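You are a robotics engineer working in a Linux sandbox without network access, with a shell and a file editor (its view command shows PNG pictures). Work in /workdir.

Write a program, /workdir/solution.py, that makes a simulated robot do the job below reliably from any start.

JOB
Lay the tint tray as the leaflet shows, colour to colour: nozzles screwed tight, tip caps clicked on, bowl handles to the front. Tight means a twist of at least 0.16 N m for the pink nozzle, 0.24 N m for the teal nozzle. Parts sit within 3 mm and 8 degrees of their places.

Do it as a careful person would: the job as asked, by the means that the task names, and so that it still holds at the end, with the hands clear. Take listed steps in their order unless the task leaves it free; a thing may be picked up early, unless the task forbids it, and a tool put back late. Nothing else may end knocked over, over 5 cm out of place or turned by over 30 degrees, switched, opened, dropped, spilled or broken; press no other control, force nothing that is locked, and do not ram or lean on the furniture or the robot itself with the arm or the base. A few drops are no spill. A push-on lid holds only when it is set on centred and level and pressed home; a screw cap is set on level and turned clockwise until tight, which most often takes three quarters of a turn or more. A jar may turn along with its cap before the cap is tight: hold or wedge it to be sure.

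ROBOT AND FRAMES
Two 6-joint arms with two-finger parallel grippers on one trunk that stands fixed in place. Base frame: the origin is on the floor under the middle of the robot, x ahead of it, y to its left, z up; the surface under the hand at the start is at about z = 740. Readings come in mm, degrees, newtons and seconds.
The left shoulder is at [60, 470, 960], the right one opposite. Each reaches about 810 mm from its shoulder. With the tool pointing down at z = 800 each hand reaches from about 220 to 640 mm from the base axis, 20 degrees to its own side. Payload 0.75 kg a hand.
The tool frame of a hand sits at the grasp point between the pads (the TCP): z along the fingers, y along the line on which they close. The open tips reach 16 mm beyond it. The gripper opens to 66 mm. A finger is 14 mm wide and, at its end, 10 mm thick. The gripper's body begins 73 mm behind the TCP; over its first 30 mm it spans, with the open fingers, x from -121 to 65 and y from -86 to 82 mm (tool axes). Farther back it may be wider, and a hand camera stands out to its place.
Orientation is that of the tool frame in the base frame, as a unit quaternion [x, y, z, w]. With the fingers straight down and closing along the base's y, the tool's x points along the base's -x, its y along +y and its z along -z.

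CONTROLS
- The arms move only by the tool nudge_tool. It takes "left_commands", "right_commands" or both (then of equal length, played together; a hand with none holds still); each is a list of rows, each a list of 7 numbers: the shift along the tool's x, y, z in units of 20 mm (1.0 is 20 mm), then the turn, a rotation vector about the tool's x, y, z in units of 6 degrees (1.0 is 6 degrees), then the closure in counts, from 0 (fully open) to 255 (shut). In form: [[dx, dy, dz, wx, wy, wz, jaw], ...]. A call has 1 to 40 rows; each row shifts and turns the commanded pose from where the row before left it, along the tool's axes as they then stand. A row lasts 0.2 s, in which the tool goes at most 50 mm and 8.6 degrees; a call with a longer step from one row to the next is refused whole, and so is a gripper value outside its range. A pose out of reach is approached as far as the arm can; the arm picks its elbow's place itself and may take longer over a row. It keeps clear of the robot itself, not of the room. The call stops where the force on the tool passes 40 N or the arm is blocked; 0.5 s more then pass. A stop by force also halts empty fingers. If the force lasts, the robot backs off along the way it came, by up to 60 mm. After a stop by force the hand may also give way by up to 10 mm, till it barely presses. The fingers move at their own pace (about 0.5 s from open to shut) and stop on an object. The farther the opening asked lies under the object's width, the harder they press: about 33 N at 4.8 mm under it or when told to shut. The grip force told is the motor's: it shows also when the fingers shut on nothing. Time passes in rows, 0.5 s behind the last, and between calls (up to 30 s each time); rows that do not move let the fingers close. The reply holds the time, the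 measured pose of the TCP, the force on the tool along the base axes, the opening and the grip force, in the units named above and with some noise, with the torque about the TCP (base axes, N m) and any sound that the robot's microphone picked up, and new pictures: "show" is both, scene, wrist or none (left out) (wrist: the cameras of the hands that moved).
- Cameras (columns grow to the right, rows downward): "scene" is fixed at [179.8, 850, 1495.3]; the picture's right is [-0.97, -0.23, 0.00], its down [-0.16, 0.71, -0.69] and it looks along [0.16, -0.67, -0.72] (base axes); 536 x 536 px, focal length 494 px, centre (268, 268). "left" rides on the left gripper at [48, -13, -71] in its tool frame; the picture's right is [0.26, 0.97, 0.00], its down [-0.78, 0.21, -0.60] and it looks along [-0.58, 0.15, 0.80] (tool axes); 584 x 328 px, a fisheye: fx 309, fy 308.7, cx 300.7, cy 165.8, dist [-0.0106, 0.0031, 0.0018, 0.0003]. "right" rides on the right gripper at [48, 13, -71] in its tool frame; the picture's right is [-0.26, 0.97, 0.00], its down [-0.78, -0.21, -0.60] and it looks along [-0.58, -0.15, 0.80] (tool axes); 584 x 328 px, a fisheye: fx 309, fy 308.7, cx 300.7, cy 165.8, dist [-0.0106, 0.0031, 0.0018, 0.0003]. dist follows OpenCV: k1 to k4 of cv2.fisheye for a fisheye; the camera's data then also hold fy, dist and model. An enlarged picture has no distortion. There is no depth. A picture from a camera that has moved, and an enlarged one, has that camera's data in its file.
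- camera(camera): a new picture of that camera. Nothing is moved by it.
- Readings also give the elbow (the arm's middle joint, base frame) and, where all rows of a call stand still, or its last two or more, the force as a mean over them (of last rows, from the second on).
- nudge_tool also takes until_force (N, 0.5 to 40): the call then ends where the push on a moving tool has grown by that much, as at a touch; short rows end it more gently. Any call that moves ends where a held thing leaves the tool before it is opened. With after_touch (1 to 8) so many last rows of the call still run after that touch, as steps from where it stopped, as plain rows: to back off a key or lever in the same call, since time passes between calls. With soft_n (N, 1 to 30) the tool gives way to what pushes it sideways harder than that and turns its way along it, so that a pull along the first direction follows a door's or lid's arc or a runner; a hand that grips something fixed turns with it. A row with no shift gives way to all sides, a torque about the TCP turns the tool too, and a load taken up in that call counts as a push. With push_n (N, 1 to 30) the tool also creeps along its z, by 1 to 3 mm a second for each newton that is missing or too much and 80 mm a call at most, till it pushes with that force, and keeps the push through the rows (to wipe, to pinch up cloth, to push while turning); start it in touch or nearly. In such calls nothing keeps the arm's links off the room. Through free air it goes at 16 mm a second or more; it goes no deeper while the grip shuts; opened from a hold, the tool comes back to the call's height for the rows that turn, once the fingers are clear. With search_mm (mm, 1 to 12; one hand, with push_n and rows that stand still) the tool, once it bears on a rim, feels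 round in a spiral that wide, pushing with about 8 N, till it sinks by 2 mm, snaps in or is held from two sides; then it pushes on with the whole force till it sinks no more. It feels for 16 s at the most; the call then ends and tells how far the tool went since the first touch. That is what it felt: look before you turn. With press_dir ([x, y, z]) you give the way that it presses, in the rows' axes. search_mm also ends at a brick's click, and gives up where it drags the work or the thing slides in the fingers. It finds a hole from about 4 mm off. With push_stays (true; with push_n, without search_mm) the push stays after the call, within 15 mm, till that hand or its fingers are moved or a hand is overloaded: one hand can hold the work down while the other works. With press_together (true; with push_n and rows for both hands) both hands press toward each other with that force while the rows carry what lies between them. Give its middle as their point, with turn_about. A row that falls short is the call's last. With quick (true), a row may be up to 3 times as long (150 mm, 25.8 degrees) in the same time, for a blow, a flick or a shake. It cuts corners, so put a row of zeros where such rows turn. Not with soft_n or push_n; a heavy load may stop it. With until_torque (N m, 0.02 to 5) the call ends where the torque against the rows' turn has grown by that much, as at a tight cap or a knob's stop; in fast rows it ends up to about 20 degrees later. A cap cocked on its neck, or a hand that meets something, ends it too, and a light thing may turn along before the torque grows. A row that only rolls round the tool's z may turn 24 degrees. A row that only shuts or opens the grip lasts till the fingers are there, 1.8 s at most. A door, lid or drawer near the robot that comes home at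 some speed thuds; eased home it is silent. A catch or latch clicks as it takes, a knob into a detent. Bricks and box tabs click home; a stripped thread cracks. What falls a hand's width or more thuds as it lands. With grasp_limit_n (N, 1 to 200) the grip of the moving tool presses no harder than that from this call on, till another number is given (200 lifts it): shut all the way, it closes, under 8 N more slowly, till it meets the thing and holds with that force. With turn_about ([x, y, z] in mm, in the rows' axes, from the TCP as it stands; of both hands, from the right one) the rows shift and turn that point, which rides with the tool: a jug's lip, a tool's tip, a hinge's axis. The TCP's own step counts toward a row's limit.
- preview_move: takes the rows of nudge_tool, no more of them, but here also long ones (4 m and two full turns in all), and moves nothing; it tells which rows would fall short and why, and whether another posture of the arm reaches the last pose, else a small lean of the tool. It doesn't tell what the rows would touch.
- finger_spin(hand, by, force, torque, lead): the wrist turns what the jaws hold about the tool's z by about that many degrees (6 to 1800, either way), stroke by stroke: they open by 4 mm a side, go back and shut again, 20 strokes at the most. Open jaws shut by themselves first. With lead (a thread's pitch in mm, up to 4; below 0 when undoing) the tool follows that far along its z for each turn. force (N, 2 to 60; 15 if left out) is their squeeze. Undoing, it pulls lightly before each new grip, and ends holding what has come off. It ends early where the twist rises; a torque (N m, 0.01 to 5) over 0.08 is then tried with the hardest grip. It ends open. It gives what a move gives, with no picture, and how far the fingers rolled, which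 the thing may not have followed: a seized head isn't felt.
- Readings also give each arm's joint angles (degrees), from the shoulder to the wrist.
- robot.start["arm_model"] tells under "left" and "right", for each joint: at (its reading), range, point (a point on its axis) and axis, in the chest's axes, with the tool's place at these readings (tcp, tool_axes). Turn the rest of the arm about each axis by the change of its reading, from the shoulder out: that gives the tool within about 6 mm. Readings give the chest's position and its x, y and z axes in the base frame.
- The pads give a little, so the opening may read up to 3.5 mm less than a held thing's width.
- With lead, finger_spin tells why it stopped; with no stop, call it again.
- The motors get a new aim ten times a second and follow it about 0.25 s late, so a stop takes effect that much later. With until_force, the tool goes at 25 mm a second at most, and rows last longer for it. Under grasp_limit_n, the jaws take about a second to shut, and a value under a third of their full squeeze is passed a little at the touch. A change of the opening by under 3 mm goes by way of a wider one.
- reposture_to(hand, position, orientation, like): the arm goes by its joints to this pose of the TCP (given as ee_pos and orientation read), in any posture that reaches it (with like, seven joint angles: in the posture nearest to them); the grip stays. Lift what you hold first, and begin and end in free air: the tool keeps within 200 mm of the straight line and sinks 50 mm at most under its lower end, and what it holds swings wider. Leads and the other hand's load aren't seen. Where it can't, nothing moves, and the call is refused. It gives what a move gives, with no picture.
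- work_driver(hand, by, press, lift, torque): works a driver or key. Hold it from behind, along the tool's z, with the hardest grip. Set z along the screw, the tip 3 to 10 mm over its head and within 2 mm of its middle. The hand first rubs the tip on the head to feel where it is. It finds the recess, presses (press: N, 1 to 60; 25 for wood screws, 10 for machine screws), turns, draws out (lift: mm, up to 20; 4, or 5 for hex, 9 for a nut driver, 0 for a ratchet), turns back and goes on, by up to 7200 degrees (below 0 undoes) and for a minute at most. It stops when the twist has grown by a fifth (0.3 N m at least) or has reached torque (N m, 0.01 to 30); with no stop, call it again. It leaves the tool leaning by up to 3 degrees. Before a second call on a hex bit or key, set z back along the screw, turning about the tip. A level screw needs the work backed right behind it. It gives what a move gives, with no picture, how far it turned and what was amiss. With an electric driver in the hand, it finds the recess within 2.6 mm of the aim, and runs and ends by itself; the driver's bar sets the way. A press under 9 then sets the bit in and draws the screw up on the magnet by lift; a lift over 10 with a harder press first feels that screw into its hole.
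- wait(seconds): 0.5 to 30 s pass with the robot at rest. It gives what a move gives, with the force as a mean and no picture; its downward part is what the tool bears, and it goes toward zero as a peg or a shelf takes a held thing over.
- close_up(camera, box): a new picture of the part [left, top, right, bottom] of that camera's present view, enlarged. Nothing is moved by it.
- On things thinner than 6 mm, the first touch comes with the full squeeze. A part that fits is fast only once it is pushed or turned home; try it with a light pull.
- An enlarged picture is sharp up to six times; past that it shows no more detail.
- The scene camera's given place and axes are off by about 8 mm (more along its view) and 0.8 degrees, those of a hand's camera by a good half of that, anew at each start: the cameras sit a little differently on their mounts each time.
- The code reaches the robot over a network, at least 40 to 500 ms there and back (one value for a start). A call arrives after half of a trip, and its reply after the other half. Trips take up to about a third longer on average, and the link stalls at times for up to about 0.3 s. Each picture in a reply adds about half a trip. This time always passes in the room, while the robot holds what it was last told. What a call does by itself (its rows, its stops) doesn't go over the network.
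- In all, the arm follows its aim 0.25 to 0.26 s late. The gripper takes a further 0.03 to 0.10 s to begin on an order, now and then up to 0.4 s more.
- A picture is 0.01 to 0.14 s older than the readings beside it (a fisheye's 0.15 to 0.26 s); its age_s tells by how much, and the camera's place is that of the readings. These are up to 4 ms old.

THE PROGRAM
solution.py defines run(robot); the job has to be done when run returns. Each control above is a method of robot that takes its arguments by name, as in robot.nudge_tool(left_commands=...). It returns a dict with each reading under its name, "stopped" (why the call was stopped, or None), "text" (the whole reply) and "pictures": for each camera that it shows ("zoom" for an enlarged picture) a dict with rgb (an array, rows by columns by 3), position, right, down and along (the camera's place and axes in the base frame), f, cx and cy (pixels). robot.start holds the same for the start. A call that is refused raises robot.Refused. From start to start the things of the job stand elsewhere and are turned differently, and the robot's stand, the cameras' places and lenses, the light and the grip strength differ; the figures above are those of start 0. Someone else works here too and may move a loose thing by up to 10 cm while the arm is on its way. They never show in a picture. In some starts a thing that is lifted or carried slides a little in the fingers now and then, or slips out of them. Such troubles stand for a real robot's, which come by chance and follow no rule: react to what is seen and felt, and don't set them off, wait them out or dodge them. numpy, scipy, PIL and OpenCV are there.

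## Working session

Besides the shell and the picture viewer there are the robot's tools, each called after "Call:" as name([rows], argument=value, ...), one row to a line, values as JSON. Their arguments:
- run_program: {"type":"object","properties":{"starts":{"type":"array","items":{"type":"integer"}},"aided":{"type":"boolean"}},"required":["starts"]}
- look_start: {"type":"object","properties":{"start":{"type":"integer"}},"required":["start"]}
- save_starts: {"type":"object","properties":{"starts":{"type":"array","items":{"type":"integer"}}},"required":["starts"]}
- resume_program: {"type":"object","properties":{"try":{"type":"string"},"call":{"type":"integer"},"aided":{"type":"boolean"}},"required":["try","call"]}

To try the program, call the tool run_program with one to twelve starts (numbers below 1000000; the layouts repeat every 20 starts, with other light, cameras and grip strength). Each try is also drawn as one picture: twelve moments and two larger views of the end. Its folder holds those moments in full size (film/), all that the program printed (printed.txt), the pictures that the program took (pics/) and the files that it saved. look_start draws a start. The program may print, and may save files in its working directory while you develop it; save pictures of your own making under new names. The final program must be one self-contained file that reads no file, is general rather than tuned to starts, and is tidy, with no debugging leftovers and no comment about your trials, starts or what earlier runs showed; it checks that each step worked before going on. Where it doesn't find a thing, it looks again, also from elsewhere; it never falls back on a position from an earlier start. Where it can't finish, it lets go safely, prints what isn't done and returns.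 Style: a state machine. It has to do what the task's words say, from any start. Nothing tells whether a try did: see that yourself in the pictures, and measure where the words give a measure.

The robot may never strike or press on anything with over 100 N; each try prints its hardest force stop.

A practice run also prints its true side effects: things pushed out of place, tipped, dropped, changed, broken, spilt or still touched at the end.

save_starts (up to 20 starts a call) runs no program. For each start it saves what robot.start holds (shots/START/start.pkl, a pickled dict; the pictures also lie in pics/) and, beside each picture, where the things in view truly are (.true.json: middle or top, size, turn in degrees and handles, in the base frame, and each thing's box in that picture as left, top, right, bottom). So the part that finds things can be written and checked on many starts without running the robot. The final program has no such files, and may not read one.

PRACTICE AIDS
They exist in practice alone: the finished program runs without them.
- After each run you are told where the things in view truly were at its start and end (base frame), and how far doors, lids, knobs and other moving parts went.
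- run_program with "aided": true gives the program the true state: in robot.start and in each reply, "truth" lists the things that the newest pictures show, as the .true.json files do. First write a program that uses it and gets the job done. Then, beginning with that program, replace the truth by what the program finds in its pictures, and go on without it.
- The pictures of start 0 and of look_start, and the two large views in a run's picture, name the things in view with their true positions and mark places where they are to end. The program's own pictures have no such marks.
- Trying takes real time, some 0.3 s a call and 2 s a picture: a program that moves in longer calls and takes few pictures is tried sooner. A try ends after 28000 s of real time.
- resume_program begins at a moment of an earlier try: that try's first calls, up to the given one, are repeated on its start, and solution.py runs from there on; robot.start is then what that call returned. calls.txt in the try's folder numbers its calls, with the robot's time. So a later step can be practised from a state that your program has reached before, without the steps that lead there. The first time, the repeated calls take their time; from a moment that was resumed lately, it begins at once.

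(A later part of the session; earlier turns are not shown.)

```bash
cd /workdir && ls src runs | tail -40 && wc -l src/* && cat src/l_job.py
```

```text
035_start52
035_start53
036_start42
036_start44
036_start55
036_start60
036_start67
036_start72
037_start27
037_start35
037_start37
037_start50
037_start51
037_start58
038_start21
038_start25
038_start26
038_start28
038_start36
038_start39
038_start54
038_start57
038_start70
038_start71
038_start78
038_start87

src:
a_geom.py
b_view.py
c_shapes.py
d_parts.py
e_room.py
f_plan.py
g_arm.py
h_sight.py
i_find.py
j_skills.py
k_scout.py
l_job.py
   164 src/a_geom.py
   288 src/b_view.py
   132 src/c_shapes.py
   116 src/d_parts.py
   170 src/e_room.py
   394 src/f_plan.py
   391 src/g_arm.py
   165 src/h_sight.py
   189 src/i_find.py
   299 src/j_skills.py
    98 src/k_scout.py
   228 src/l_job.py
  2634 total
# ---------------------------------------------------------------- the job

PATIENCE = 12
SPIN_LIMIT = 5.5
TIME_LIMIT = 3600.0


class Job:
    """The state machine: each state is a method that returns the next one. Trouble leads to `recover`."""

    def __init__(self, robot):
        self.robot, self.room = robot, Room()
        self.room.arms = [Arm(robot, side, self.room) for side in ("left", "right")]
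        self.sight = Sight(robot, self.room)
        self.hands = Hands(self.room, self.sight)
        self.scout = Scout(self.room, self.sight, self.hands)
        self.part = self.leg = self.trouble_spot = None
        self.ready = self.reviewed = False
        self.unweighed = [part for part in self.room.parts if part.kind is BRUSH]
        self.borrowed, self.draws = set(), 3
        self.tries, self.troubles, self.strays, self.searches = (collections.Counter() for _ in range(4))

    def run(self, state):
        while state:
            note('STATE', state.__name__, self.part and self.part.name)
            try:
                state = state()
            except Exception as trouble:
                note('TROUBLE', trouble, '' if isinstance(trouble, Trouble) else 'CRASH ' + traceback.format_exc())
                print("Trouble:", trouble)
                self.blame(trouble, state)
                state = self.recover if sum(self.troubles.values()) < 2 * PATIENCE else self.finish

    def blame(self, trouble, state):
        """Notes where the trouble was, and holds it against the grip that led to it."""
        self.troubles[self.part] += 1
        thing = trouble.thing if isinstance(trouble, Moved) else self.part
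        if thing is not None and thing.pose is not None and state != self.recover:
            self.trouble_spot = thing.centre()
        if isinstance(trouble, Moved) and thing.kind and not thing.seated and thing.grip is None:
            self.strays[thing] += 1
            if self.strays[thing] % 2 == 0:
                self.room.forget(thing)
        if state in (self.pick, self.place, self.sweep) and not (isinstance(trouble, Moved) and self.troubles[self.part] < 2):
            self.part.penalties[self.leg.arm, self.leg.grip] += 1.0
            self.part.balks += state == self.place

    def get_ready(self):
        room, scout = self.room, self.scout
        for arm in room.arms:
            arm.take_over()
            arm.sightings.clear()
        scout.find_tray()
        room.corner = room.tray.pose[:2, 3] - [170, 300]
        scout.calibrate(room.arms[0])
        scout.find_corner()
        scout.calibrate(room.arms[1])
        self.hands.park(room.arms[1])
        self.sight.place_scene_camera()
        scout.survey()
        self.ready = True
        return self.choose

    def choose(self):
        """Takes up the first part of the leaflet that is not done."""
        room = self.room
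        checkpoint(self, 'choose')
        if max(arm.clock for arm in room.arms) > TIME_LIMIT:
            return self.finish
        room.place_rest()
        open_parts = [part for part in room.parts if not part.done and self.tries[part] < PATIENCE]
        self.hands.wary = self.troubles[self.part] < 3
        for arm in room.arms:
            if arm.load:
                self.part = arm.load
                return self.plan
        for part in open_parts:
            if part.pose is None and self.searches[part] < 2:
                self.part = part
                return self.search
        if self.unweighed:
            self.part = self.unweighed[0]
            return self.plan
        for kind in LEAFLET:
            parts = [part for part in open_parts if part.kind is kind and part.pose is not None
                     and (room.base_of(part).done or room.base_of(part) is room.tray)]
            if parts:
                self.part = self.part if self.part in parts else best_first(room, parts)
                return self.screw if kind is NOZZLE and self.part.seated else self.plan
        return self.finish if self.reviewed else self.review

    def search(self):
        """Searches for a part that is lost. One that is not found is searched for again once another has been moved."""
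        part, scout = self.part, self.scout
        self.searches[part] += 1
        self.tries[part] += 1
        for look in (functools.partial(scout.look_closer, part), scout.survey, functools.partial(scout.look_closer, part),
                     lambda: scout.look_again(self.room.tray.centre())):
            if part.pose is None:
                look()
        return self.choose

    def plan(self):
        """Settles on the next carrying of the part."""
        room, part = self.room, self.part
        way, held = [], part.grip is not None
        early = part in self.unweighed or part in self.borrowed and held
        if self.draws and part in room.on_rest() and Planner(room, part).ease_at(part.pose) >= HARD:
            return self.draw
        if early:
            way = plan_ahead(room, part) if part.pose is not None and self.tries[part] < PATIENCE / 2 else []
            if not way and not held:
                self.unweighed.remove(part)
                return self.choose
        elif self.tries[part] < PATIENCE:
            way = Planner(room, part).way_to_place()
            if not way and not held and not part.seated and part.kind in ROUND and part.pose[2, 2] > 0.9:
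                return self.fetch
            if self.borrowed and not held:
                self.unweighed, self.borrowed = list(self.borrowed), set()
                return self.choose
        if held and not way:
            way = Planner(room, part, due=not early).way_down()
        self.take_on(way, 0.5 if early else 1.0)
        return self.place if held else self.pick

    def take_on(self, way, effort):
        self.tries[self.part] += effort if way else PATIENCE / 2
        note('PLAN', self.part.name, [(l.arm.side, (self.part.kind.grips + BRUSH.grips * bool(way[-1].end.swing) + [l.grip]).index(l.grip), l.angle, round(float(l.cost), 1), 'F' if l.end.final else l.end.local[:3, 3].round()) for l in way])
        if not way:
            raise Trouble("there is no way to carry the %s" % self.part.name)
        self.leg = way[0]

    def draw(self):
        """Draws the brush rest a little nearer, since a brush lies on it beyond easy reach."""
        room, plan = self.room, plan_drawing(self.room, self.part)
        note('DRAW', plan and (plan[0].side, BAR_GRIPS.index(plan[1]), plan[2], plan[3][:3, 3]))
        self.draws -= 1
        if plan:
            self.hands.draw_rest(*plan)
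            self.draws, self.unweighed = 0, room.on_rest()
            self.scout.look_again(room.rest.centre())
        return self.choose

    def fetch(self):
        """Borrows a brush to sweep the part, which no hand can take, nearer."""
        brush, way = plan_sweep(self.room, self.part)
        self.take_on(way, 1.0)
        self.part = brush
        self.borrowed.add(brush)
        return self.pick

    def pick(self):
        self.hands.pick(self.part, self.leg)
        return self.sweep if self.leg.end.swing else self.place

    def sweep(self):
        self.hands.sweep(self.part, self.leg)
        return self.choose

    def place(self):
        self.hands.place(self.part, self.leg)
        self.judge([self.part])
        self.searches -= collections.Counter(self.room.parts)
        note('placed', self.part.name, self.part.done, self.room.spin_error(self.part))
        return self.choose

    def screw(self):
        self.tries[self.part] += 2
        self.hands.screw(self.part)
        self.judge([self.part])
        return self.choose

    def recover(self):
        """Gets the hands out of what went wrong, and looks at the place anew."""
        room = self.room
        for arm in room.arms:
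            if arm.holds() and not arm.load.fast:
                self.hands.lift_out(arm)
            elif arm.leaving_gap is not None:
                if arm.load:
                    room.forget(arm.load)
                    arm.load = None
                self.hands.withdraw(arm)
        if not self.ready:
            return self.get_ready
        if self.trouble_spot is not None:
            spot, self.trouble_spot = self.trouble_spot, None
            self.scout.look_again(spot)
        self.judge(room.parts)
        return self.choose

    def judge(self, parts):
        """Tells whether these parts are done: nozzles and caps by how they felt, the others by their poses."""
        for part in parts:
            there = part.seated and norm(part.pose[:3, 3] - self.room.seat_of(part)[:3, 3]) < 6.0
            if part.kind in (NOZZLE, CAP):
                part.done = part.seated and part.fast
            else:
                part.done = there and abs(self.room.spin_error(part)) < SPIN_LIMIT + 1.5 * part.done

    def review(self):
        """Looks at the whole tray once more."""
        before = [part.done for part in self.room.parts]
        self.scout.look_again(self.room.tray.centre())
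        self.judge(self.room.parts)
        note('review', [(part.name, round(self.room.spin_error(part), 1)) for part in self.room.parts if part.seated and part.kind not in ROUND])
        self.reviewed = before == [part.done for part in self.room.parts]
        return self.choose

    def put_by(self, arm):
        """Sets down, wherever there is room, a part that can't be brought to its place."""
        if arm.holds() and not arm.load.fast:
            for leg in Planner(self.room, arm.load).way_down()[:1]:
                self.hands.place(arm.load, leg)

    def finish(self):
        for arm in sorted(self.room.arms, key=lambda arm: arm.load is None):
            for action in (self.put_by, self.hands.give_up, self.hands.park):
                    action(arm)
        left = [part.name for part in self.room.parts if not part.done]
        print("Not done: " + ", ".join(left) if left else "The tray is laid.")


def run(robot):
    job = Job(robot)
    job.run(job.get_ready)
```

```bash
cd /workdir && cat src/f_plan.py
```

```text
# ---------------------------------------------------------------- planning

HARD = 7.0


def strain(q):
    """How ill a posture suits fine work: a stretched elbow, a straight wrist, a joint near its end."""
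    room = np.minimum(q - JOINT_LOW, JOINT_HIGH - q)
    return (np.maximum(0, 1 - room / [10, 8, 27, 40, 29, 15]) ** 2) @ [1, 1, 1.75, 1, 2, 1] + np.abs(q[..., 3]) / 200


def approach(side, poses, lift, back=BACK_OFF):
    """The postures at these poses, before them along the fingers and above them."""
    return postures_for(side, np.stack([poses, poses @ shift(z=-back), shift(z=lift) @ poses]))


def posture_cost(postures):
    fine = (within_range(postures) & (np.abs(postures - postures[0]).max(axis=-1) < 45)).all(axis=0)
    return np.where(fine, strain(postures).max(axis=0), np.inf)


def crowding_cost(space, postures, gap):
    cost = 0.0
    for q, wanted in zip(postures, (8.0, 15.0, 15.0)):
        clear = space.clearance(q, gap)
        if clear < -1.0:
            return np.inf
        cost += max(0.0, 1 - clear / wanted) ** 2 + 2.0 * (clear < 0)
    return cost


@dataclasses.dataclass(eq=False)
class Station:
    """A pose that a part has or may be given; `local` is that pose on its `base`.

    With a `swing`, the part is not set down there but sweeps its base along.
    """

    pose: np.ndarray
    base: Thing
    local: np.ndarray
    lift: float
    socketed: bool = False
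    cost: float = 0.0
    final: bool = False
    swing: object = None

    def approach(self, side, tools):
        return approach(side, tools, self.lift, 0.0 if self.swing else BACK_OFF)


@dataclasses.dataclass
class Swing:
    """An arc over the table round a `pivot`, given in the frame of the thing that is swept along it."""

    pivot: np.ndarray
    sense: int
    length: float = 0.0

    def by(self, length):
        return shift(*self.pivot) @ turn(z=self.sense * np.degrees(length / norm(self.pivot))) @ shift(*-self.pivot)


@dataclasses.dataclass
class Leg:
    """One carrying of a part: `angle` turns the grip about its axis at the start, `spin` turns the part at the end."""

    start: Station
    end: Station
    arm: object
    grip: Grip
    angle: float
    spin: float
    cost: float


class Planner:
    """Plans a part's way to its place, by way of stopovers where one hold won't do.

    A hold is an arm, a grip and an angle; its twins take the part alike, since it is symmetric.
    `costs` holds the cost of each twin of each hold at each station: at first that of the posture
    alone, and the crowding as well once a cheapest way has led over it. A part that is not yet `due`
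    keeps out of its own place.
    """

    def __init__(self, room, part, due=True):
        base, kind = room.base_of(part), part.kind
        self.room, self.part, self.due = room, part, due and (base is room.tray or base.done)
        self.twins = np.arange(0, 360, kind.period)
        holder = next((arm for arm in room.arms if arm.load is part), None)
        grips = kind.grips + ([Grip(invert(part.grip), holder.gap, (0,), 0.0)] if holder else [])
        self.holds = [(arm, grip, angle) for arm in room.arms for grip in grips for angle in grip.angles if angle < kind.period]
        self.sides = np.array([arm.side for arm, _, _ in self.holds])
        self.tools = np.array([[turn(z=angle + twin) @ grip.pose for twin in self.twins] for _, grip, angle in self.holds])
        self.fees = np.array([1.5 + grip.cost + part.penalties[arm, grip] for arm, grip, _ in self.holds])
        self.near = cKDTree(np.concatenate([thing.points() for thing in room.things() if thing is not part]))
        self.neighbours = cKDTree(np.concatenate([np.zeros((1, 3))] + [one.points() for one in room.things() if one.kind and one is not part]))
        self.spaces = {(arm, socketed): room.space(arm, [part] + [base] * (kind in (NOZZLE, CAP) and socketed), True)
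                       for arm in room.arms for socketed in (False, True)}
        self.stations, self.costs, self.checked = [], np.zeros((0,) + self.tools.shape[:2]), set()
        seat = (part.pose, False) if base.pose is None else (room.seat_of(part) @ turn(z=kind.spin), True)
        self.add([self.station(part.pose, part.seated), self.station(*seat, final=True)])
        if not self.due:
            self.costs[1] = np.inf
        if holder:
            held = next(k for k, hold in enumerate(self.holds) if hold[:2] == (holder, grips[-1]))
            self.costs[0] = np.inf
            self.costs[0, held, 0] = 0.0
            self.costs[1, held] += 2.5 * part.balks
            self.checked.add((0, held, 0))
        for index, hold, twin in np.argwhere(np.isfinite(self.costs)):
            self.check(index, hold, twin)

    def station(self, pose, socketed=False, **more):
        base = self.room.base_of(self.part) if socketed else self.room.tray
        return Station(pose, base, invert(base.pose) @ pose, 22.0 + (self.part.kind.sink if socketed else 10.0), socketed, **more)

    def posture_costs(self, station):
        costs, tools = np.full(self.tools.shape[:2], np.inf), station.pose @ self.tools
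        for side in SHOULDER:
            fit = (self.sides == side)[:, None] & (tools[..., 2, 2] < 0.1) & (np.abs(tools[..., 2, 1]) < 0.76)
            costs[fit] = posture_cost(station.approach(side, tools[fit])) + (2.0 * tools[fit][:, 2, 1]) ** 2
        return costs

    def crowding(self, station, hold, twin):
        arm, grip, _ = self.holds[hold]
        postures = station.approach(arm.side, station.pose @ self.tools[hold, twin])
        return crowding_cost(self.spaces[arm, station.socketed], postures, grip.opening)

    def full_costs(self, station, least):
        """The costs at a station, crowding and all, but none under `least`."""
        costs = self.posture_costs(station)
        for hold, twin in np.argwhere(np.isfinite(costs + least)):
            costs[hold, twin] += self.crowding(station, hold, twin)
        return np.maximum(costs, least)

    def ease_at(self, pose):
        """The cost of the best hold if the part stood at this pose, up to that of a hard one."""
        station, best = self.station(pose), HARD
        costs = self.posture_costs(station) + self.fees[:, None]
        for hold, twin in sorted(np.argwhere(costs < best).tolist(), key=lambda entry: costs[tuple(entry)]):
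            if costs[hold, twin] < best:
                best = min(best, costs[hold, twin] + self.crowding(station, hold, twin))
        return best

    def add(self, stations, tables=None):
        if tables is not None:
            self.checked |= {(len(self.stations) + index, hold, twin) for index, hold, twin in np.argwhere(np.isfinite(tables))}
        tables = [self.posture_costs(station) for station in stations] if tables is None else tables
        self.stations, self.costs = self.stations + stations, np.r_[self.costs, np.reshape(tables, (-1,) + self.costs.shape[1:])]

    def check(self, index, hold, twin):
        """Adds the crowding to one cost; tells whether that had not been done before."""
        if (index, hold, twin) in self.checked:
            return False
        self.costs[index, hold, twin] += self.crowding(self.stations[index], hold, twin)
        self.checked.add((index, hold, twin))
        return True

    def way(self, ends, start=0):
        """The legs of the cheapest way to one of the stations, whose own costs are `ends`; and least costs from all."""
        arrival = np.array([station.cost for station in self.stations])
        prices = self.costs.min(axis=2)
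        live = np.flatnonzero(np.isfinite(prices).sum(axis=0) > 1)
        prices = prices[:, live]
        while len(live):
            to_go = ends
            for _ in range(4):
                onward = prices + (to_go + arrival)[:, None]
                through = prices + self.fees[live] + onward.min(axis=0)
                to_go = np.minimum(ends, through.min(axis=1))
            way, index, news = [], start, False
            while to_go[index] < ends[index]:
                column = through[index].argmin()
                hold, end = live[column], onward[:, column].argmin()
                first, last = self.costs[[index, end], hold].argmin(axis=1)
                arm, grip, angle = self.holds[hold]
                way.append(Leg(self.stations[index], self.stations[end], arm, grip, angle + self.twins[first],
                               self.twins[last] - self.twins[first], to_go[index]))
                news |= self.check(index, hold, first) | self.check(end, hold, last)
                prices[[index, end], column], index = self.costs[[index, end], hold].min(axis=1), end
            if not news:
                return way, to_go
        return [], ends

    def clear(self, pose, lift=0.0, every=1):
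        """How far the part would be from the other parts and, lifted so much off what it lies on, from all things."""
        points = carry(pose, self.part.skin[::every])
        tests = [(self.near, points + UP * lift)] + [(self.neighbours, points)] * (lift > 0)
        return min([40.0] + [tree.query(some, distance_upper_bound=40.0)[0].min() for tree, some in tests])

    def sockets(self):
        """Stopovers in an empty socket, turned any way."""
        kind, colours = self.part.kind, (PINK, TEAL) if self.due else (-self.part.colour,)
        seats = [self.room.seat_of(self.room.part(kind, colour)) for colour in colours if kind.perch is not None]
        return [self.station(seat @ turn(z=spin), True, cost=0.3) for seat in seats for spin in range(0, 180, 15)
                if self.clear(seat @ shift(z=kind.sink + 15)) > 8]

    def perches(self):
        """Stopovers across a bowl's ring, or where the part has been before."""
        (x, y, _, _, _, top), perch = SOCKETS["bowl"], self.part.kind.perch
        poses = [self.room.tray.pose @ shift(x, y * colour, top) @ turn(z=yaw) @ perch
                 for colour in (PINK, TEAL) for yaw in range(0, 360, 15) if perch is not None]
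        return [self.station(pose) for pose in poses + self.part.former_poses if self.clear(pose, 12.0) > 8]

    def spots(self, count=400, on_side=False):
        """Stopovers on level ground: those that are roomiest and handiest for the arms that matter."""
        part, kind, found = self.part, self.part.kind, []
        rest = kind.rests[1 if on_side or kind is BRUSH else 0]
        shoulders = [SHOULDER[self.holds[table.min(axis=1).argmin()][0].side] for table in self.costs[:2]]
        for x, y in itertools.product(range(-110, 230, 20), range(-360, 280, 20)):
            ground = self.room.tray.pose @ shift(x, y, FLOOR * (abs(x) < 100 and abs(y) < 165))
            for yaw in (0,) if kind in ROUND and not on_side else range((x + y) % 60 // 2, 360, 30):
                pose = ground @ turn(z=yaw) @ rest
                clear = self.clear(pose, every=7)
                if clear > 8 and (carry(pose, part.skin[::11])[:, :2] > self.room.corner + 20).all():
                    far = np.linalg.norm(carry(pose, part.middle)[:2] - np.array(shoulders)[:, :2], axis=1)
                    found.append((max(np.abs(far - 430).max(), 60) - 2 * clear, self.station(pose, cost=0.6 - clear / 80)))
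        ranked = (station for _, station in sorted(found, key=lambda spot: spot[0]))
        return list(itertools.islice((station for station in ranked if self.clear(station.pose) > 7), count))

    def ends(self):
        return np.array([0.0 if station.final else np.inf for station in self.stations])

    def way_to_place(self):
        """The legs to the part's place; none if there is no way."""
        way, round_part = self.way(self.ends())[0], self.part.kind in ROUND
        stages = [(lambda: self.sockets() + self.perches(), 4.5), (self.spots, 5.5 if round_part else 8.0)]
        if round_part and self.part.pose[2, 2] < 0.9:
            stages.append((functools.partial(self.spots, on_side=True), 8.0))
        for more, worth in stages:
            if cost_of(way) > worth and np.isfinite(self.costs[:2]).any(axis=(1, 2)).all():
                self.add(more())
                way = self.way(self.ends())[0]
        return way

    def way_down(self):
        """The leg to any stopover."""
        self.add(self.sockets() + self.perches() + self.spots(100))
        return self.way(np.r_[np.inf, np.zeros(len(self.stations) - 1)])[0]


@contextlib.contextmanager
def as_if_laid(room, parts):
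    """Lets the room be, for a while, as it will be with these parts in their places."""
    before = [(part.pose, part.seated) for part in parts]
    for part in parts:
        if not part.done:
            part.pose, part.seated = room.seat_of(part) @ turn(z=part.kind.spin), True
    try:
        yield
    finally:
        for part, (pose, seated) in zip(parts, before):
            part.pose, part.seated = pose, seated


def cost_of(way):
    return way[0].cost if way else 40.0


def best_first(room, parts):
    """Of the two parts of one step, that which had better go first."""
    def cost(order):
        with as_if_laid(room, order[:1]):
            second = cost_of(Planner(room, order[1]).way_to_place())
        return 1.2 * cost_of(Planner(room, order[0]).way_to_place()) + second

    return min(itertools.permutations(parts), key=cost)[0] if len(parts) > 1 else parts[0]


def plan_ahead(room, part):
    """A way to put by a part that is in the way, or that those going in before it would hem in; none if there is no need."""
    now = Planner(room, part, due=False)
    with as_if_laid(room, [other for other in room.parts if LEAFLET.index(other.kind) < LEAFLET.index(part.kind)]):
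        staying = cost_of([] if part.seated or part.grip is not None else Planner(room, part).way_to_place())
        if staying < 7.5:
            return []
        later = Planner(room, part)
        stations = [station for station in later.perches() + later.spots(150) if now.clear(station.pose, 12.0) > 8]
        later.add(stations + later.sockets())
    sockets, index = now.sockets(), 0
    now.add(stations + sockets)
    while True:
        least = later.way(later.ends(), index)[1][2:2 + len(stations)]
        way = now.way(np.r_[staying - 1.0, np.inf, least, np.full(len(sockets), np.inf)])[0]
        if not way or way[-1].end is now.stations[index]:
            return way
        index = now.stations.index(way[-1].end)


SWEEP_GAP = 10.0
SWEEP_STEP = 15.0


def sweeps(room, part, brush, planner, ease):
    """The stations from which a brush's tail can swing a standing part to where it is easier to take, and their costs."""
    others = cKDTree(np.concatenate([thing.points() for thing in room.things() if thing not in (part, brush)]))
    for yaw, sense, pitch, radius in itertools.product(range(0, 360, 10), (1, -1), (5, 14, 23, 32), (220.0, 320.0, 800.0)):
        touch = shift(0, sense * (part.skin[:, 0].max() + 3.0), 4.5 + 22.0 * np.sin(np.radians(pitch)))
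        local, pivot = turn(z=yaw) @ touch @ lying(0.0, -pitch, at=22.0), carry(turn(z=yaw), [radius, 0.0, 0.0])
        costs, eases, best = 0.0, [HARD], HARD
        for length in np.r_[-SWEEP_GAP, SWEEP_STEP:180.0:SWEEP_STEP]:
            swing = Swing(pivot, sense, length)
            moved = part.pose @ swing.by(length)
            costs = planner.full_costs(Station(moved @ local, part, local, 30.0, swing=swing), costs)
            swept = np.r_[brush.points(moved @ local)[::3], part.points(moved)[::7]]
            blocked = others.query(swept, distance_upper_bound=8.0)[0].min() < 7.0 or not room.on_table(moved[:3, 3] - 50)
            if best < 3.0 or blocked or np.isinf(costs).all():
                break
            eases.append(ease(*(moved[:2, 3] / 10).round() * 10))
            if max(eases[-2:]) < best - 0.3:
                best = max(eases[-2:])
                yield Station(part.pose @ swing.by(-SWEEP_GAP) @ local, part, local, 30.0, cost=best + length / 100, swing=swing), costs


def plan_sweep(room, part):
    """The brush with which to sweep a standing part within reach, and its legs to where that begins."""
    taker, plans = Planner(room, part), [(None, [])]
    ease = functools.lru_cache(None)(lambda x, y: taker.ease_at(shift(x, y, part.pose[2, 3])))
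    for brush in [one for one in room.parts if one.kind is BRUSH and one.pose is not None and not one.done]:
        planner = Planner(room, brush, due=False)
        for station, costs in sweeps(room, part, brush, planner, ease):
            planner.add([station], [costs])
        planner.add(planner.sockets() + planner.perches() + planner.spots(100))
        plans.append((brush, planner.way(np.array([0.0 if station.swing else np.inf for station in planner.stations]))[0]))
        note('SWEEPS', brush.name, sum(bool(station.swing) for station in planner.stations), cost_of(plans[-1][1]))
    return min(plans, key=lambda plan: cost_of(plan[1]))


BAR_GRIPS = [Grip(pointing((-37, bar, 5.5), yaw, lean * way) @ shift(-4, 0, -FINGERTIP), 10.0, EITHER_WAY, 0.0, 20.0)
             for bar in (-40, 40) for yaw, way in ((0, 1), (180, -1)) for lean in (15, 25, 35, 45)]


def plan_drawing(room, brush):
    """The arm, grip and angle for a bar's end, and the move of the brush rest that makes the brush easier to take."""
    rest, taker, plans = room.rest, Planner(room, brush), [(np.inf, None)]
    riders = [rest] + room.on_rest()
    taker.spaces = {(arm, False): room.space(arm, riders, True) for arm in room.arms}
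    others = cKDTree(np.concatenate([thing.points() for thing in room.things() if thing not in riders]))
    for angle, length, twist in itertools.product(EITHER_WAY, (22.0, 32.0), (0, 15, -15)):
        move = rest.pose @ shift(*carry(turn(z=angle), [-length, 0, 0])) @ turn(z=twist) @ invert(rest.pose)
        ease = taker.ease_at(move @ brush.pose)
        if ease < HARD and min(others.query(carry(move, thing.points()))[0].min() for thing in riders) > 6:
            for arm, grip in itertools.product(room.arms, BAR_GRIPS):
                tool = rest.pose @ turn(z=angle) @ grip.pose
                stops = [(approach(arm.side, tool, 10.0), [rest]), (approach(arm.side, move @ tool, 10.0), riders)]
                cost = sum(posture_cost(postures) for postures, _ in stops)
                if np.isfinite(cost):
                    cost += sum(crowding_cost(room.space(arm, without, True), postures, grip.opening) for postures, without in stops)
                    plans.append((ease + cost / 4, (arm, grip, angle, move)))
    return min(plans, key=lambda plan: plan[0])[1]


SCREWING_GAP = 46.0
#          tilt, force to the side, force downward
WEDGES = ((10.0, 5.0, 12.0), (11.5, 6.0, 15.0), (13.0, 7.0, 17.0), (14.5, 8.0, 19.0))
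WEDGE_TURN = 40


def screwing_pose(nozzle, grip, angle, tilt=0.0, way=0.0):
    """The tool's pose on the nozzle, turned clockwise by `angle`, the bottle tilted in its well toward `way`."""
    well = shift(*nozzle.pose[:3, 3]) @ shift(z=11 - NOZZLE_SEAT) @ turn(z=way)
    return well @ turn(y=tilt) @ turn(z=-way - angle) @ shift(z=NOZZLE_SEAT - 11) @ grip.pose


def plan_screwing(room, nozzle):
    """The arm, its grip, the angles of its longest easy stroke, and the angle and way at which it can wedge the bottle."""
    strokes = []
    for arm in room.arms:
        space = room.space(arm, without=[nozzle, room.base_of(nozzle)], alone=True)
        for grip in NOZZLE.grips:
            postures = [posture(arm.side, screwing_pose(nozzle, grip, angle)) for angle in range(0, 360, 10)]
            postures = [q if q is not None and space.clearance(q, SCREWING_GAP) > 3 else None for q in postures] * 2
            for first in range(36):
                worst = 0.0
                for count, q in enumerate(postures[first:first + 27]):
                    if q is None or count and np.abs(q - postures[first + count - 1]).max() > 22:
                        break
                    worst = max(worst, strain(q))
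                    if count >= 3:
                        strokes.append((12 / count + 2 * worst + grip.cost, arm, grip, space, range(10 * first, 10 * (first + count) + 1, 10)))
    for _, arm, grip, space, angles in sorted(strokes, key=lambda stroke: stroke[0])[:150]:
        wedges = []
        for angle in angles[:max(1, len(angles) - WEDGE_TURN // 10)]:
            closing = heading(screwing_pose(nozzle, grip, angle + 15)[:3, 1])
            for way in (closing, closing + 180):
                postures = [posture(arm.side, screwing_pose(nozzle, grip, angle + more, tilt, way))
                            for more in (0, WEDGE_TURN) for tilt, _, _ in WEDGES[::3]]
                if all(q is not None and space.clearance(q, grip.width) > 3 for q in postures):
                    wedges.append((max(map(strain, postures)) + 0.3 * np.cos(np.radians(way)), angle, way))
        postures = approach(arm.side, screwing_pose(nozzle, grip, angles[0]), 10.0)
        if wedges and np.isfinite(posture_cost(postures)) and np.isfinite(crowding_cost(space, postures, SCREWING_GAP)):
            return arm, grip, angles, min(wedges)[1:]
    return None
```

```bash
cd /workdir && cat src/j_skills.py
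```

```text
# ---------------------------------------------------------------- handling the parts

HOPS = ((0, 0), (1, 0), (-1, 0), (0, 1), (0, -1), (2, 0), (0, 0), (-2, 0), (1.3, 1.3), (1.3, -1.3), (-1.3, 1.3), (-1.3, -1.3))
SEEN_TOO_FAR = {NOZZLE: 1.0, CAP: 1.8}
THREAD = 720.0
PITCH = 3.0
TIGHT = {PINK: 0.16, TEAL: 0.24}


class Hands:
    """The skills: each one checks its own work and raises Trouble where it did not work out."""

    def __init__(self, room, sight):
        self.room, self.sight = room, sight
        self.wary = True

    def park(self, arm):
        if np.abs(arm.q - arm.home).max() > 6:
            arm.travel(arm.home)

    def go(self, arm, pose, watch=None):
        q = posture(arm.side, pose, SLACK)
        if q is None:
            raise NoWay("the %s arm can't reach there" % arm.side)
        for other in self.room.arms:
            if other is not arm:
                self.park(other)
        arm.travel(q, watch)

    def go_down(self, arm, pose):
        """Goes to a pose among the things, after a look at those round it."""
        def watch():
            view = arm.look(np.r_[pose[:2, 3], TABLE + 30] + ring(200, 0))
            if arm.load:
                self.check_grip(arm, view)
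            for thing in self.room.things() if self.wary else ():
                loose = thing.grip is None and not thing.seated and thing is not self.room.rest
                if loose and norm(thing.centre() - pose[:3, 3]) < 260 and not self.sight.confirm(thing, [view]):
                    raise Moved("the %s is not where it was" % thing.name, thing)

        self.go(arm, pose, watch)

    def reach_for(self, arm, part, tool, gap):
        """Brings the open fingers round the part, to the pose that `tool` gives for where the part is seen."""
        planned = part.centre()

        def aim_anew(off):
            if not self.sight.refit(part, [arm.look(part.points())], off).good or norm(part.centre() - planned) > 12:
                raise Moved("the %s is not where it was" % part.name, part)

        arm.opening = gap
        self.go_down(arm, tool() @ shift(z=-BACK_OFF))
        aim_anew(3.0)
        arm.leaving_gap = gap
        arm.steer(tool() @ shift(z=-8), pace=14, across=2.0)
        aim_anew(1.5)
        arm.steer(tool())
        if norm(arm.settle(tool(), along=1.2)) > 8.5:
            raise Trouble("the fingers do not get round the %s" % part.name)

    def close_on(self, arm, part, grip, force):
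        arm.set_fingers(0.0, grasp_limit_n=force)
        note('gap', arm.gap)
        if not max(grip.width - 5, 0.6) < arm.gap < grip.width + 4:
            raise Trouble("the fingers did not close on the %s" % part.name)

    def withdraw(self, arm):
        """Lets go and backs off along the fingers."""
        arm.relax()
        arm.set_fingers(arm.leaving_gap)
        if arm.load:
            arm.load.grip = None
        arm.load = arm.leaving_gap = None
        arm.steer(arm.pose @ shift(z=-BACK_OFF), pace=16, across=2.5)

    def pick(self, part, leg):
        arm, grip = leg.arm, leg.grip

        def tool():
            return part.pose @ turn(z=leg.angle) @ grip.pose @ invert(arm.squint)

        self.reach_for(arm, part, tool, grip.opening)
        self.close_on(arm, part, grip, 25.0)
        part.grip = invert(arm.pose) @ part.pose
        part.grip[1, 3] -= (invert(arm.pose) @ tool())[1, 3]
        if not part.seated and not part.propped:
            part.former_poses.append(part.pose)
        arm.load, arm.hold, part.balks = part, arm.gap, 0
        part.seated = part.fast = part.propped = False
        arm.steer(shift(z=leg.start.lift) @ arm.pose, pace=16, across=2.0)
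        if self.check_grip(arm, arm.look(part.points())).support > 0.55 and part.kind in ROUND:
            arm.squints.append(np.clip(carry(part.grip, [0, 0, (grip.pose @ shift(4, 0, 10))[2, 3]])[1], -4.0, 4.0))
            note('squints', arm.squints)

    def check_grip(self, arm, view):
        if not arm.holds():
            raise Trouble("the %s has slipped out of the fingers" % arm.load.name)
        return self.sight.follow_grip(arm.load, view)

    def place(self, part, leg):
        """Carries the held part to the leg's end, sets it down there and lets go."""
        arm, kind, base = leg.arm, part.kind, leg.end.base
        place = leg.end.local @ turn(z=leg.spin)
        sink, aside, snaps, sightings = kind.sink if leg.end.socketed else 0.0, np.zeros(3), arm.snaps, []

        def tool(height):
            return shift(*aside) @ base.pose @ shift(z=height) @ place @ invert(part.grip)

        def make_sure():
            q = posture(arm.side, tool(0.0), SLACK)
            if q is None or self.room.space(arm, [base] * (base.kind is not None)).clearance(q, arm.gap) < -2.0:
                raise Trouble("the %s sits askew in the fingers" % part.name)

        def look():
            view = arm.look(np.r_[part.points(), part.points(base.pose @ place)], 110.0)
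            sightings.append(not self.check_grip(arm, view).denied)
            return view

        def hover(height, off, missed):
            view = look()
            if off > 1 or base is self.room.tray:
                self.find_tray(arm, off)
            self.sight.refit(base, [view], 0.5)
            if sink and (kind in (BRUSH, BOWL) or missed and base is self.room.tray):
                self.sight.cross_check(part, view, base.pose @ place)
            make_sure()
            if norm(turn_of(tool(height) @ invert(arm.pose))) > 25.0:
                raise Trouble("the %s has swivelled in the fingers" % part.name)
            arm.steer(tool(height), part.grip[:3, 3], pace=12)
            arm.settle(tool(height), part.grip[:3, 3], across=off / 2)

        def beside():
            """Whether a brush, whose socket is narrow, is seen to have gone down outside it."""
            if kind is not BRUSH or not sink or not self.sight.cross_check(part, look(), base.pose @ place):
                return False
            return norm(carry(invert(base.pose @ place) @ part.pose, [0, 0, sink])[:2]) > 7.0

        make_sure()
        self.go_down(arm, tool(leg.end.lift))
        hover(sink + 10.0, 2.5, False)
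        ray = unit(part.pose[:3, 3] - (arm.pose @ arm.mount)[:3, 3]) * [1, 1, 0]
        for misses, (ahead, left) in enumerate(HOPS if sink else HOPS[:2]):
            aside = (unit(ray) * ahead + np.cross(UP, unit(ray)) * left) * kind.play + ray * SEEN_TOO_FAR.get(kind, 0.0)
            hover(sink + 4.0, 1.0, misses > 0)
            if kind is CAP and sink and not any(sightings[-2:]) and part.failures() < 3:
                raise Trouble("the %s is not seen well in the fingers" % part.name)
            height = self.lower(arm, tool, sink)
            note('HOP', ahead, left, 'height', height)
            if height < max(sink - 5.0, 4.0) and not beside():
                break
            arm.relax()
            arm.slide(shift(z=sink + 7.0 - height) @ arm.pose)
        else:
            raise Trouble("the %s does not go into its place" % part.name)
        if kind is CAP and sink:
            self.click_on(arm, snaps, height)
        self.withdraw(arm)
        part.pose, part.seated = base.pose @ shift(z=height * (kind is NOZZLE)) @ place, leg.end.socketed
        self.find_tray(arm, 1.5)
        if not self.sight.confirm(part, [arm.look(part.points())], 3.0 if not sink else 2.0 if kind is BRUSH else 1.0):
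            raise Moved("the %s is not seen where it was put" % part.name, part)

    def sweep(self, brush, leg):
        """Swings the held brush so that its tail sweeps the leg's base along."""
        arm, part, swing = leg.arm, leg.end.base, leg.end.swing

        def tool(length, height=0.0):
            return shift(z=height) @ part.pose @ swing.by(length) @ leg.end.local @ turn(z=leg.spin) @ invert(brush.grip)

        def look(off):
            view = arm.look(np.r_[part.points(), brush.points()])
            self.check_grip(arm, view)
            if not self.sight.confirm(part, [view], off):
                raise Moved("the %s is not where it should be" % part.name, part)

        self.go_down(arm, tool(-SWEEP_GAP, 90.0))
        for height in (leg.end.lift, 0.0):
            look(3.0)
            arm.steer(tool(-SWEEP_GAP, height), brush.grip[:3, 3], pace=10)
            arm.settle(tool(-SWEEP_GAP, height), brush.grip[:3, 3], across=2.0)
        for length in np.r_[0.0:swing.length + 1:SWEEP_STEP, swing.length - SWEEP_GAP]:
            arm.steer(tool(length), brush.grip[:3, 3], pace=5, across=2.0, give=12.0)
            dev_sweep(arm, part, brush, length)
        part.pose = part.pose @ swing.by(swing.length)
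        arm.steer(tool(-SWEEP_GAP, 90.0), brush.grip[:3, 3], pace=20, across=4.0, give=20.0)
        look(6.0)

    def draw_rest(self, arm, grip, angle, move):
        """Draws the brush rest over the table by the end of a bar, with the brushes on it."""
        room, riders = self.room, self.room.on_rest()
        hold = room.rest.pose @ turn(z=angle) @ grip.pose

        def tool():
            room.place_rest()
            return room.rest.pose @ turn(z=angle) @ grip.pose @ invert(arm.squint)

        self.reach_for(arm, min(riders, key=lambda brush: norm(brush.centre() - hold[:3, 3])), tool, grip.opening)
        self.close_on(arm, room.rest, grip, 25.0)
        arm.steer(shift(z=0.5) @ move @ arm.pose, pace=5, across=2.0, give=12.0)
        for thing in riders + [room.rest]:
            thing.pose = move @ thing.pose
        self.withdraw(arm)

    def lift_out(self, arm):
        """Lifts the held part straight up, out of whatever it may be in."""
        arm.relax()
        rise = min(arm.load.kind.sink + 12.0, CRUISE - arm.load.points()[:, 2].min())
        if rise > 0:
            arm.steer(shift(z=rise) @ arm.pose, pace=12, across=2.0)

    def give_up(self, arm):
        """Lets go of whatever the hand has, once that bears on something."""
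        if arm.holds():
            arm.steer(shift(z=TABLE - arm.load.points()[:, 2].min()) @ arm.pose, pace=5.0, give=4.0)
        if arm.leaving_gap is not None:
            self.withdraw(arm)

    def find_tray(self, arm, off):
        """Brings the tray's pose up to date, where the hand camera has it in sight."""
        tray = self.room.tray
        if not self.sight.confirm(tray, [arm.look(carry(tray.pose, TRAY_CORNERS))], off):
            raise Moved("the tray is not where it was", tray)

    def click_on(self, arm, snaps, height):
        """Presses the held cap home till the click is heard, but no farther than its seat."""
        floor = arm.pose[2, 3] - height - 4.0
        for force in (8.0, 14.0, 14.0 + 3.0 * min(arm.load.failures(), 2)):
            if arm.snaps == snaps and arm.pose[2, 3] > floor:
                arm.press(-UP * force)
        if arm.snaps == snaps:
            raise Trouble("the %s does not click on" % arm.load.name)
        arm.load.fast = True

    def lower(self, arm, tool, sink):
        """Lets the held part down till it bears on something; returns how high over its place that is."""
        foot = arm.load.grip[:3, 3]
        if sink and arm.steer(tool(sink - 5.0), foot, pace=3.0, across=0.9, give=3.5) < 3.0 and sink > 16:
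            arm.steer(tool(3.0), foot, pace=6.0, across=2.5, give=4.5)
        arm.push(-UP * 3.0)
        if sink and arm.load.kind is NOZZLE and sink - 5.5 < -arm.miss(tool(0.0), foot)[2] < sink - 2.5:
            arm.push(-UP * 7.0)
        return -arm.miss(tool(0.0), foot)[2]

    def screw(self, nozzle):
        """Screws the nozzle down stroke by stroke, then tight, with the bottle tilted so that it wedges in its well."""
        plan = plan_screwing(self.room, nozzle)
        if plan is None:
            raise Trouble("no hand can turn the %s" % nozzle.name)
        arm, grip, angles, (wedge_angle, way) = plan
        note('SCREW', arm.side, NOZZLE.grips.index(grip), angles, wedge_angle, way)
        seat = self.room.seat_of(nozzle)[2, 3]

        def tool(*stop):
            return screwing_pose(nozzle, grip, *stop) @ invert(arm.squint)

        def path(*stops):
            postures = postures_for(arm.side, np.array([tool(*stop) for stop in stops]))
            if not within_range(postures, SLACK).all():
                raise Trouble("the %s arm can't turn so far" % arm.side)
            return list(postures)

        def regrip(start, end):
            arm.relax()
            arm.set_fingers(SCREWING_GAP)
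            arm.follow(path(*[(angle,) for angle in np.linspace(start, end, int(abs(end - start) / 8) + 2)]))
            arm.settle(tool(end), across=1.0, along=1.5)
            self.close_on(arm, nozzle, grip, 200.0)

        self.reach_for(arm, nozzle, lambda: tool(angles[0]), SCREWING_GAP)
        self.close_on(arm, nozzle, grip, 200.0)
        span = angles[-1] - angles[0]
        count = int(1.05 * THREAD / span) + 1
        for stroke in range(count):
            nozzle.pose[2, 3] = max(seat, nozzle.pose[2, 3] - PITCH * span / 360)
            arm.follow(path(*[(angle,) for angle in np.linspace(angles[0], angles[-1], span // 7 + 1)]), arm.pressure(-UP * 8.0))
            dev_log(arm, nozzle, 'stroke')
            regrip(angles[-1], angles[0] if stroke < count - 1 else wedge_angle)
        firm, level = 0, 0
        for stroke in range(10):
            tilt, side, down = WEDGES[level]
            extra = arm.pressure(carry(turn(z=way), [side, 0.0, -down]))
            arm.follow(path(*[(wedge_angle, part, way) for part in np.linspace(1, tilt, 8)]), extra)
            dev_log(arm, nozzle, 'wedged')
            before = arm.pose
            stopped = arm.twist(path(*[(wedge_angle + more, tilt, way) for more in range(2, WEDGE_TURN + 1, 2)]), extra, TIGHT[nozzle.colour] + 0.08)
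            went = norm(turn_of(arm.pose @ invert(before)))
            dev_log(arm, nozzle, 'twisted', level, stopped, went)
            arm.follow(path(*[(wedge_angle + went, part, way) for part in np.linspace(tilt, 0, 6)]), arm.pressure(-UP * 5.0))
            firm, level = firm + stopped, min(level + (not stopped and stroke > 0), len(WEDGES) - 1)
            if firm == 2:
                break
            regrip(wedge_angle + went, wedge_angle)
        nozzle.fast = firm == 2
        self.withdraw(arm)
        self.find_tray(arm, 2.5)
        self.sight.refit(nozzle, [arm.look(nozzle.points())], 1.0)
        note('screwed', firm, nozzle.pose[2, 3] - self.room.seat_of(nozzle)[2, 3])
        if not nozzle.fast:
            raise Trouble("the %s does not get tight" % nozzle.name)
```

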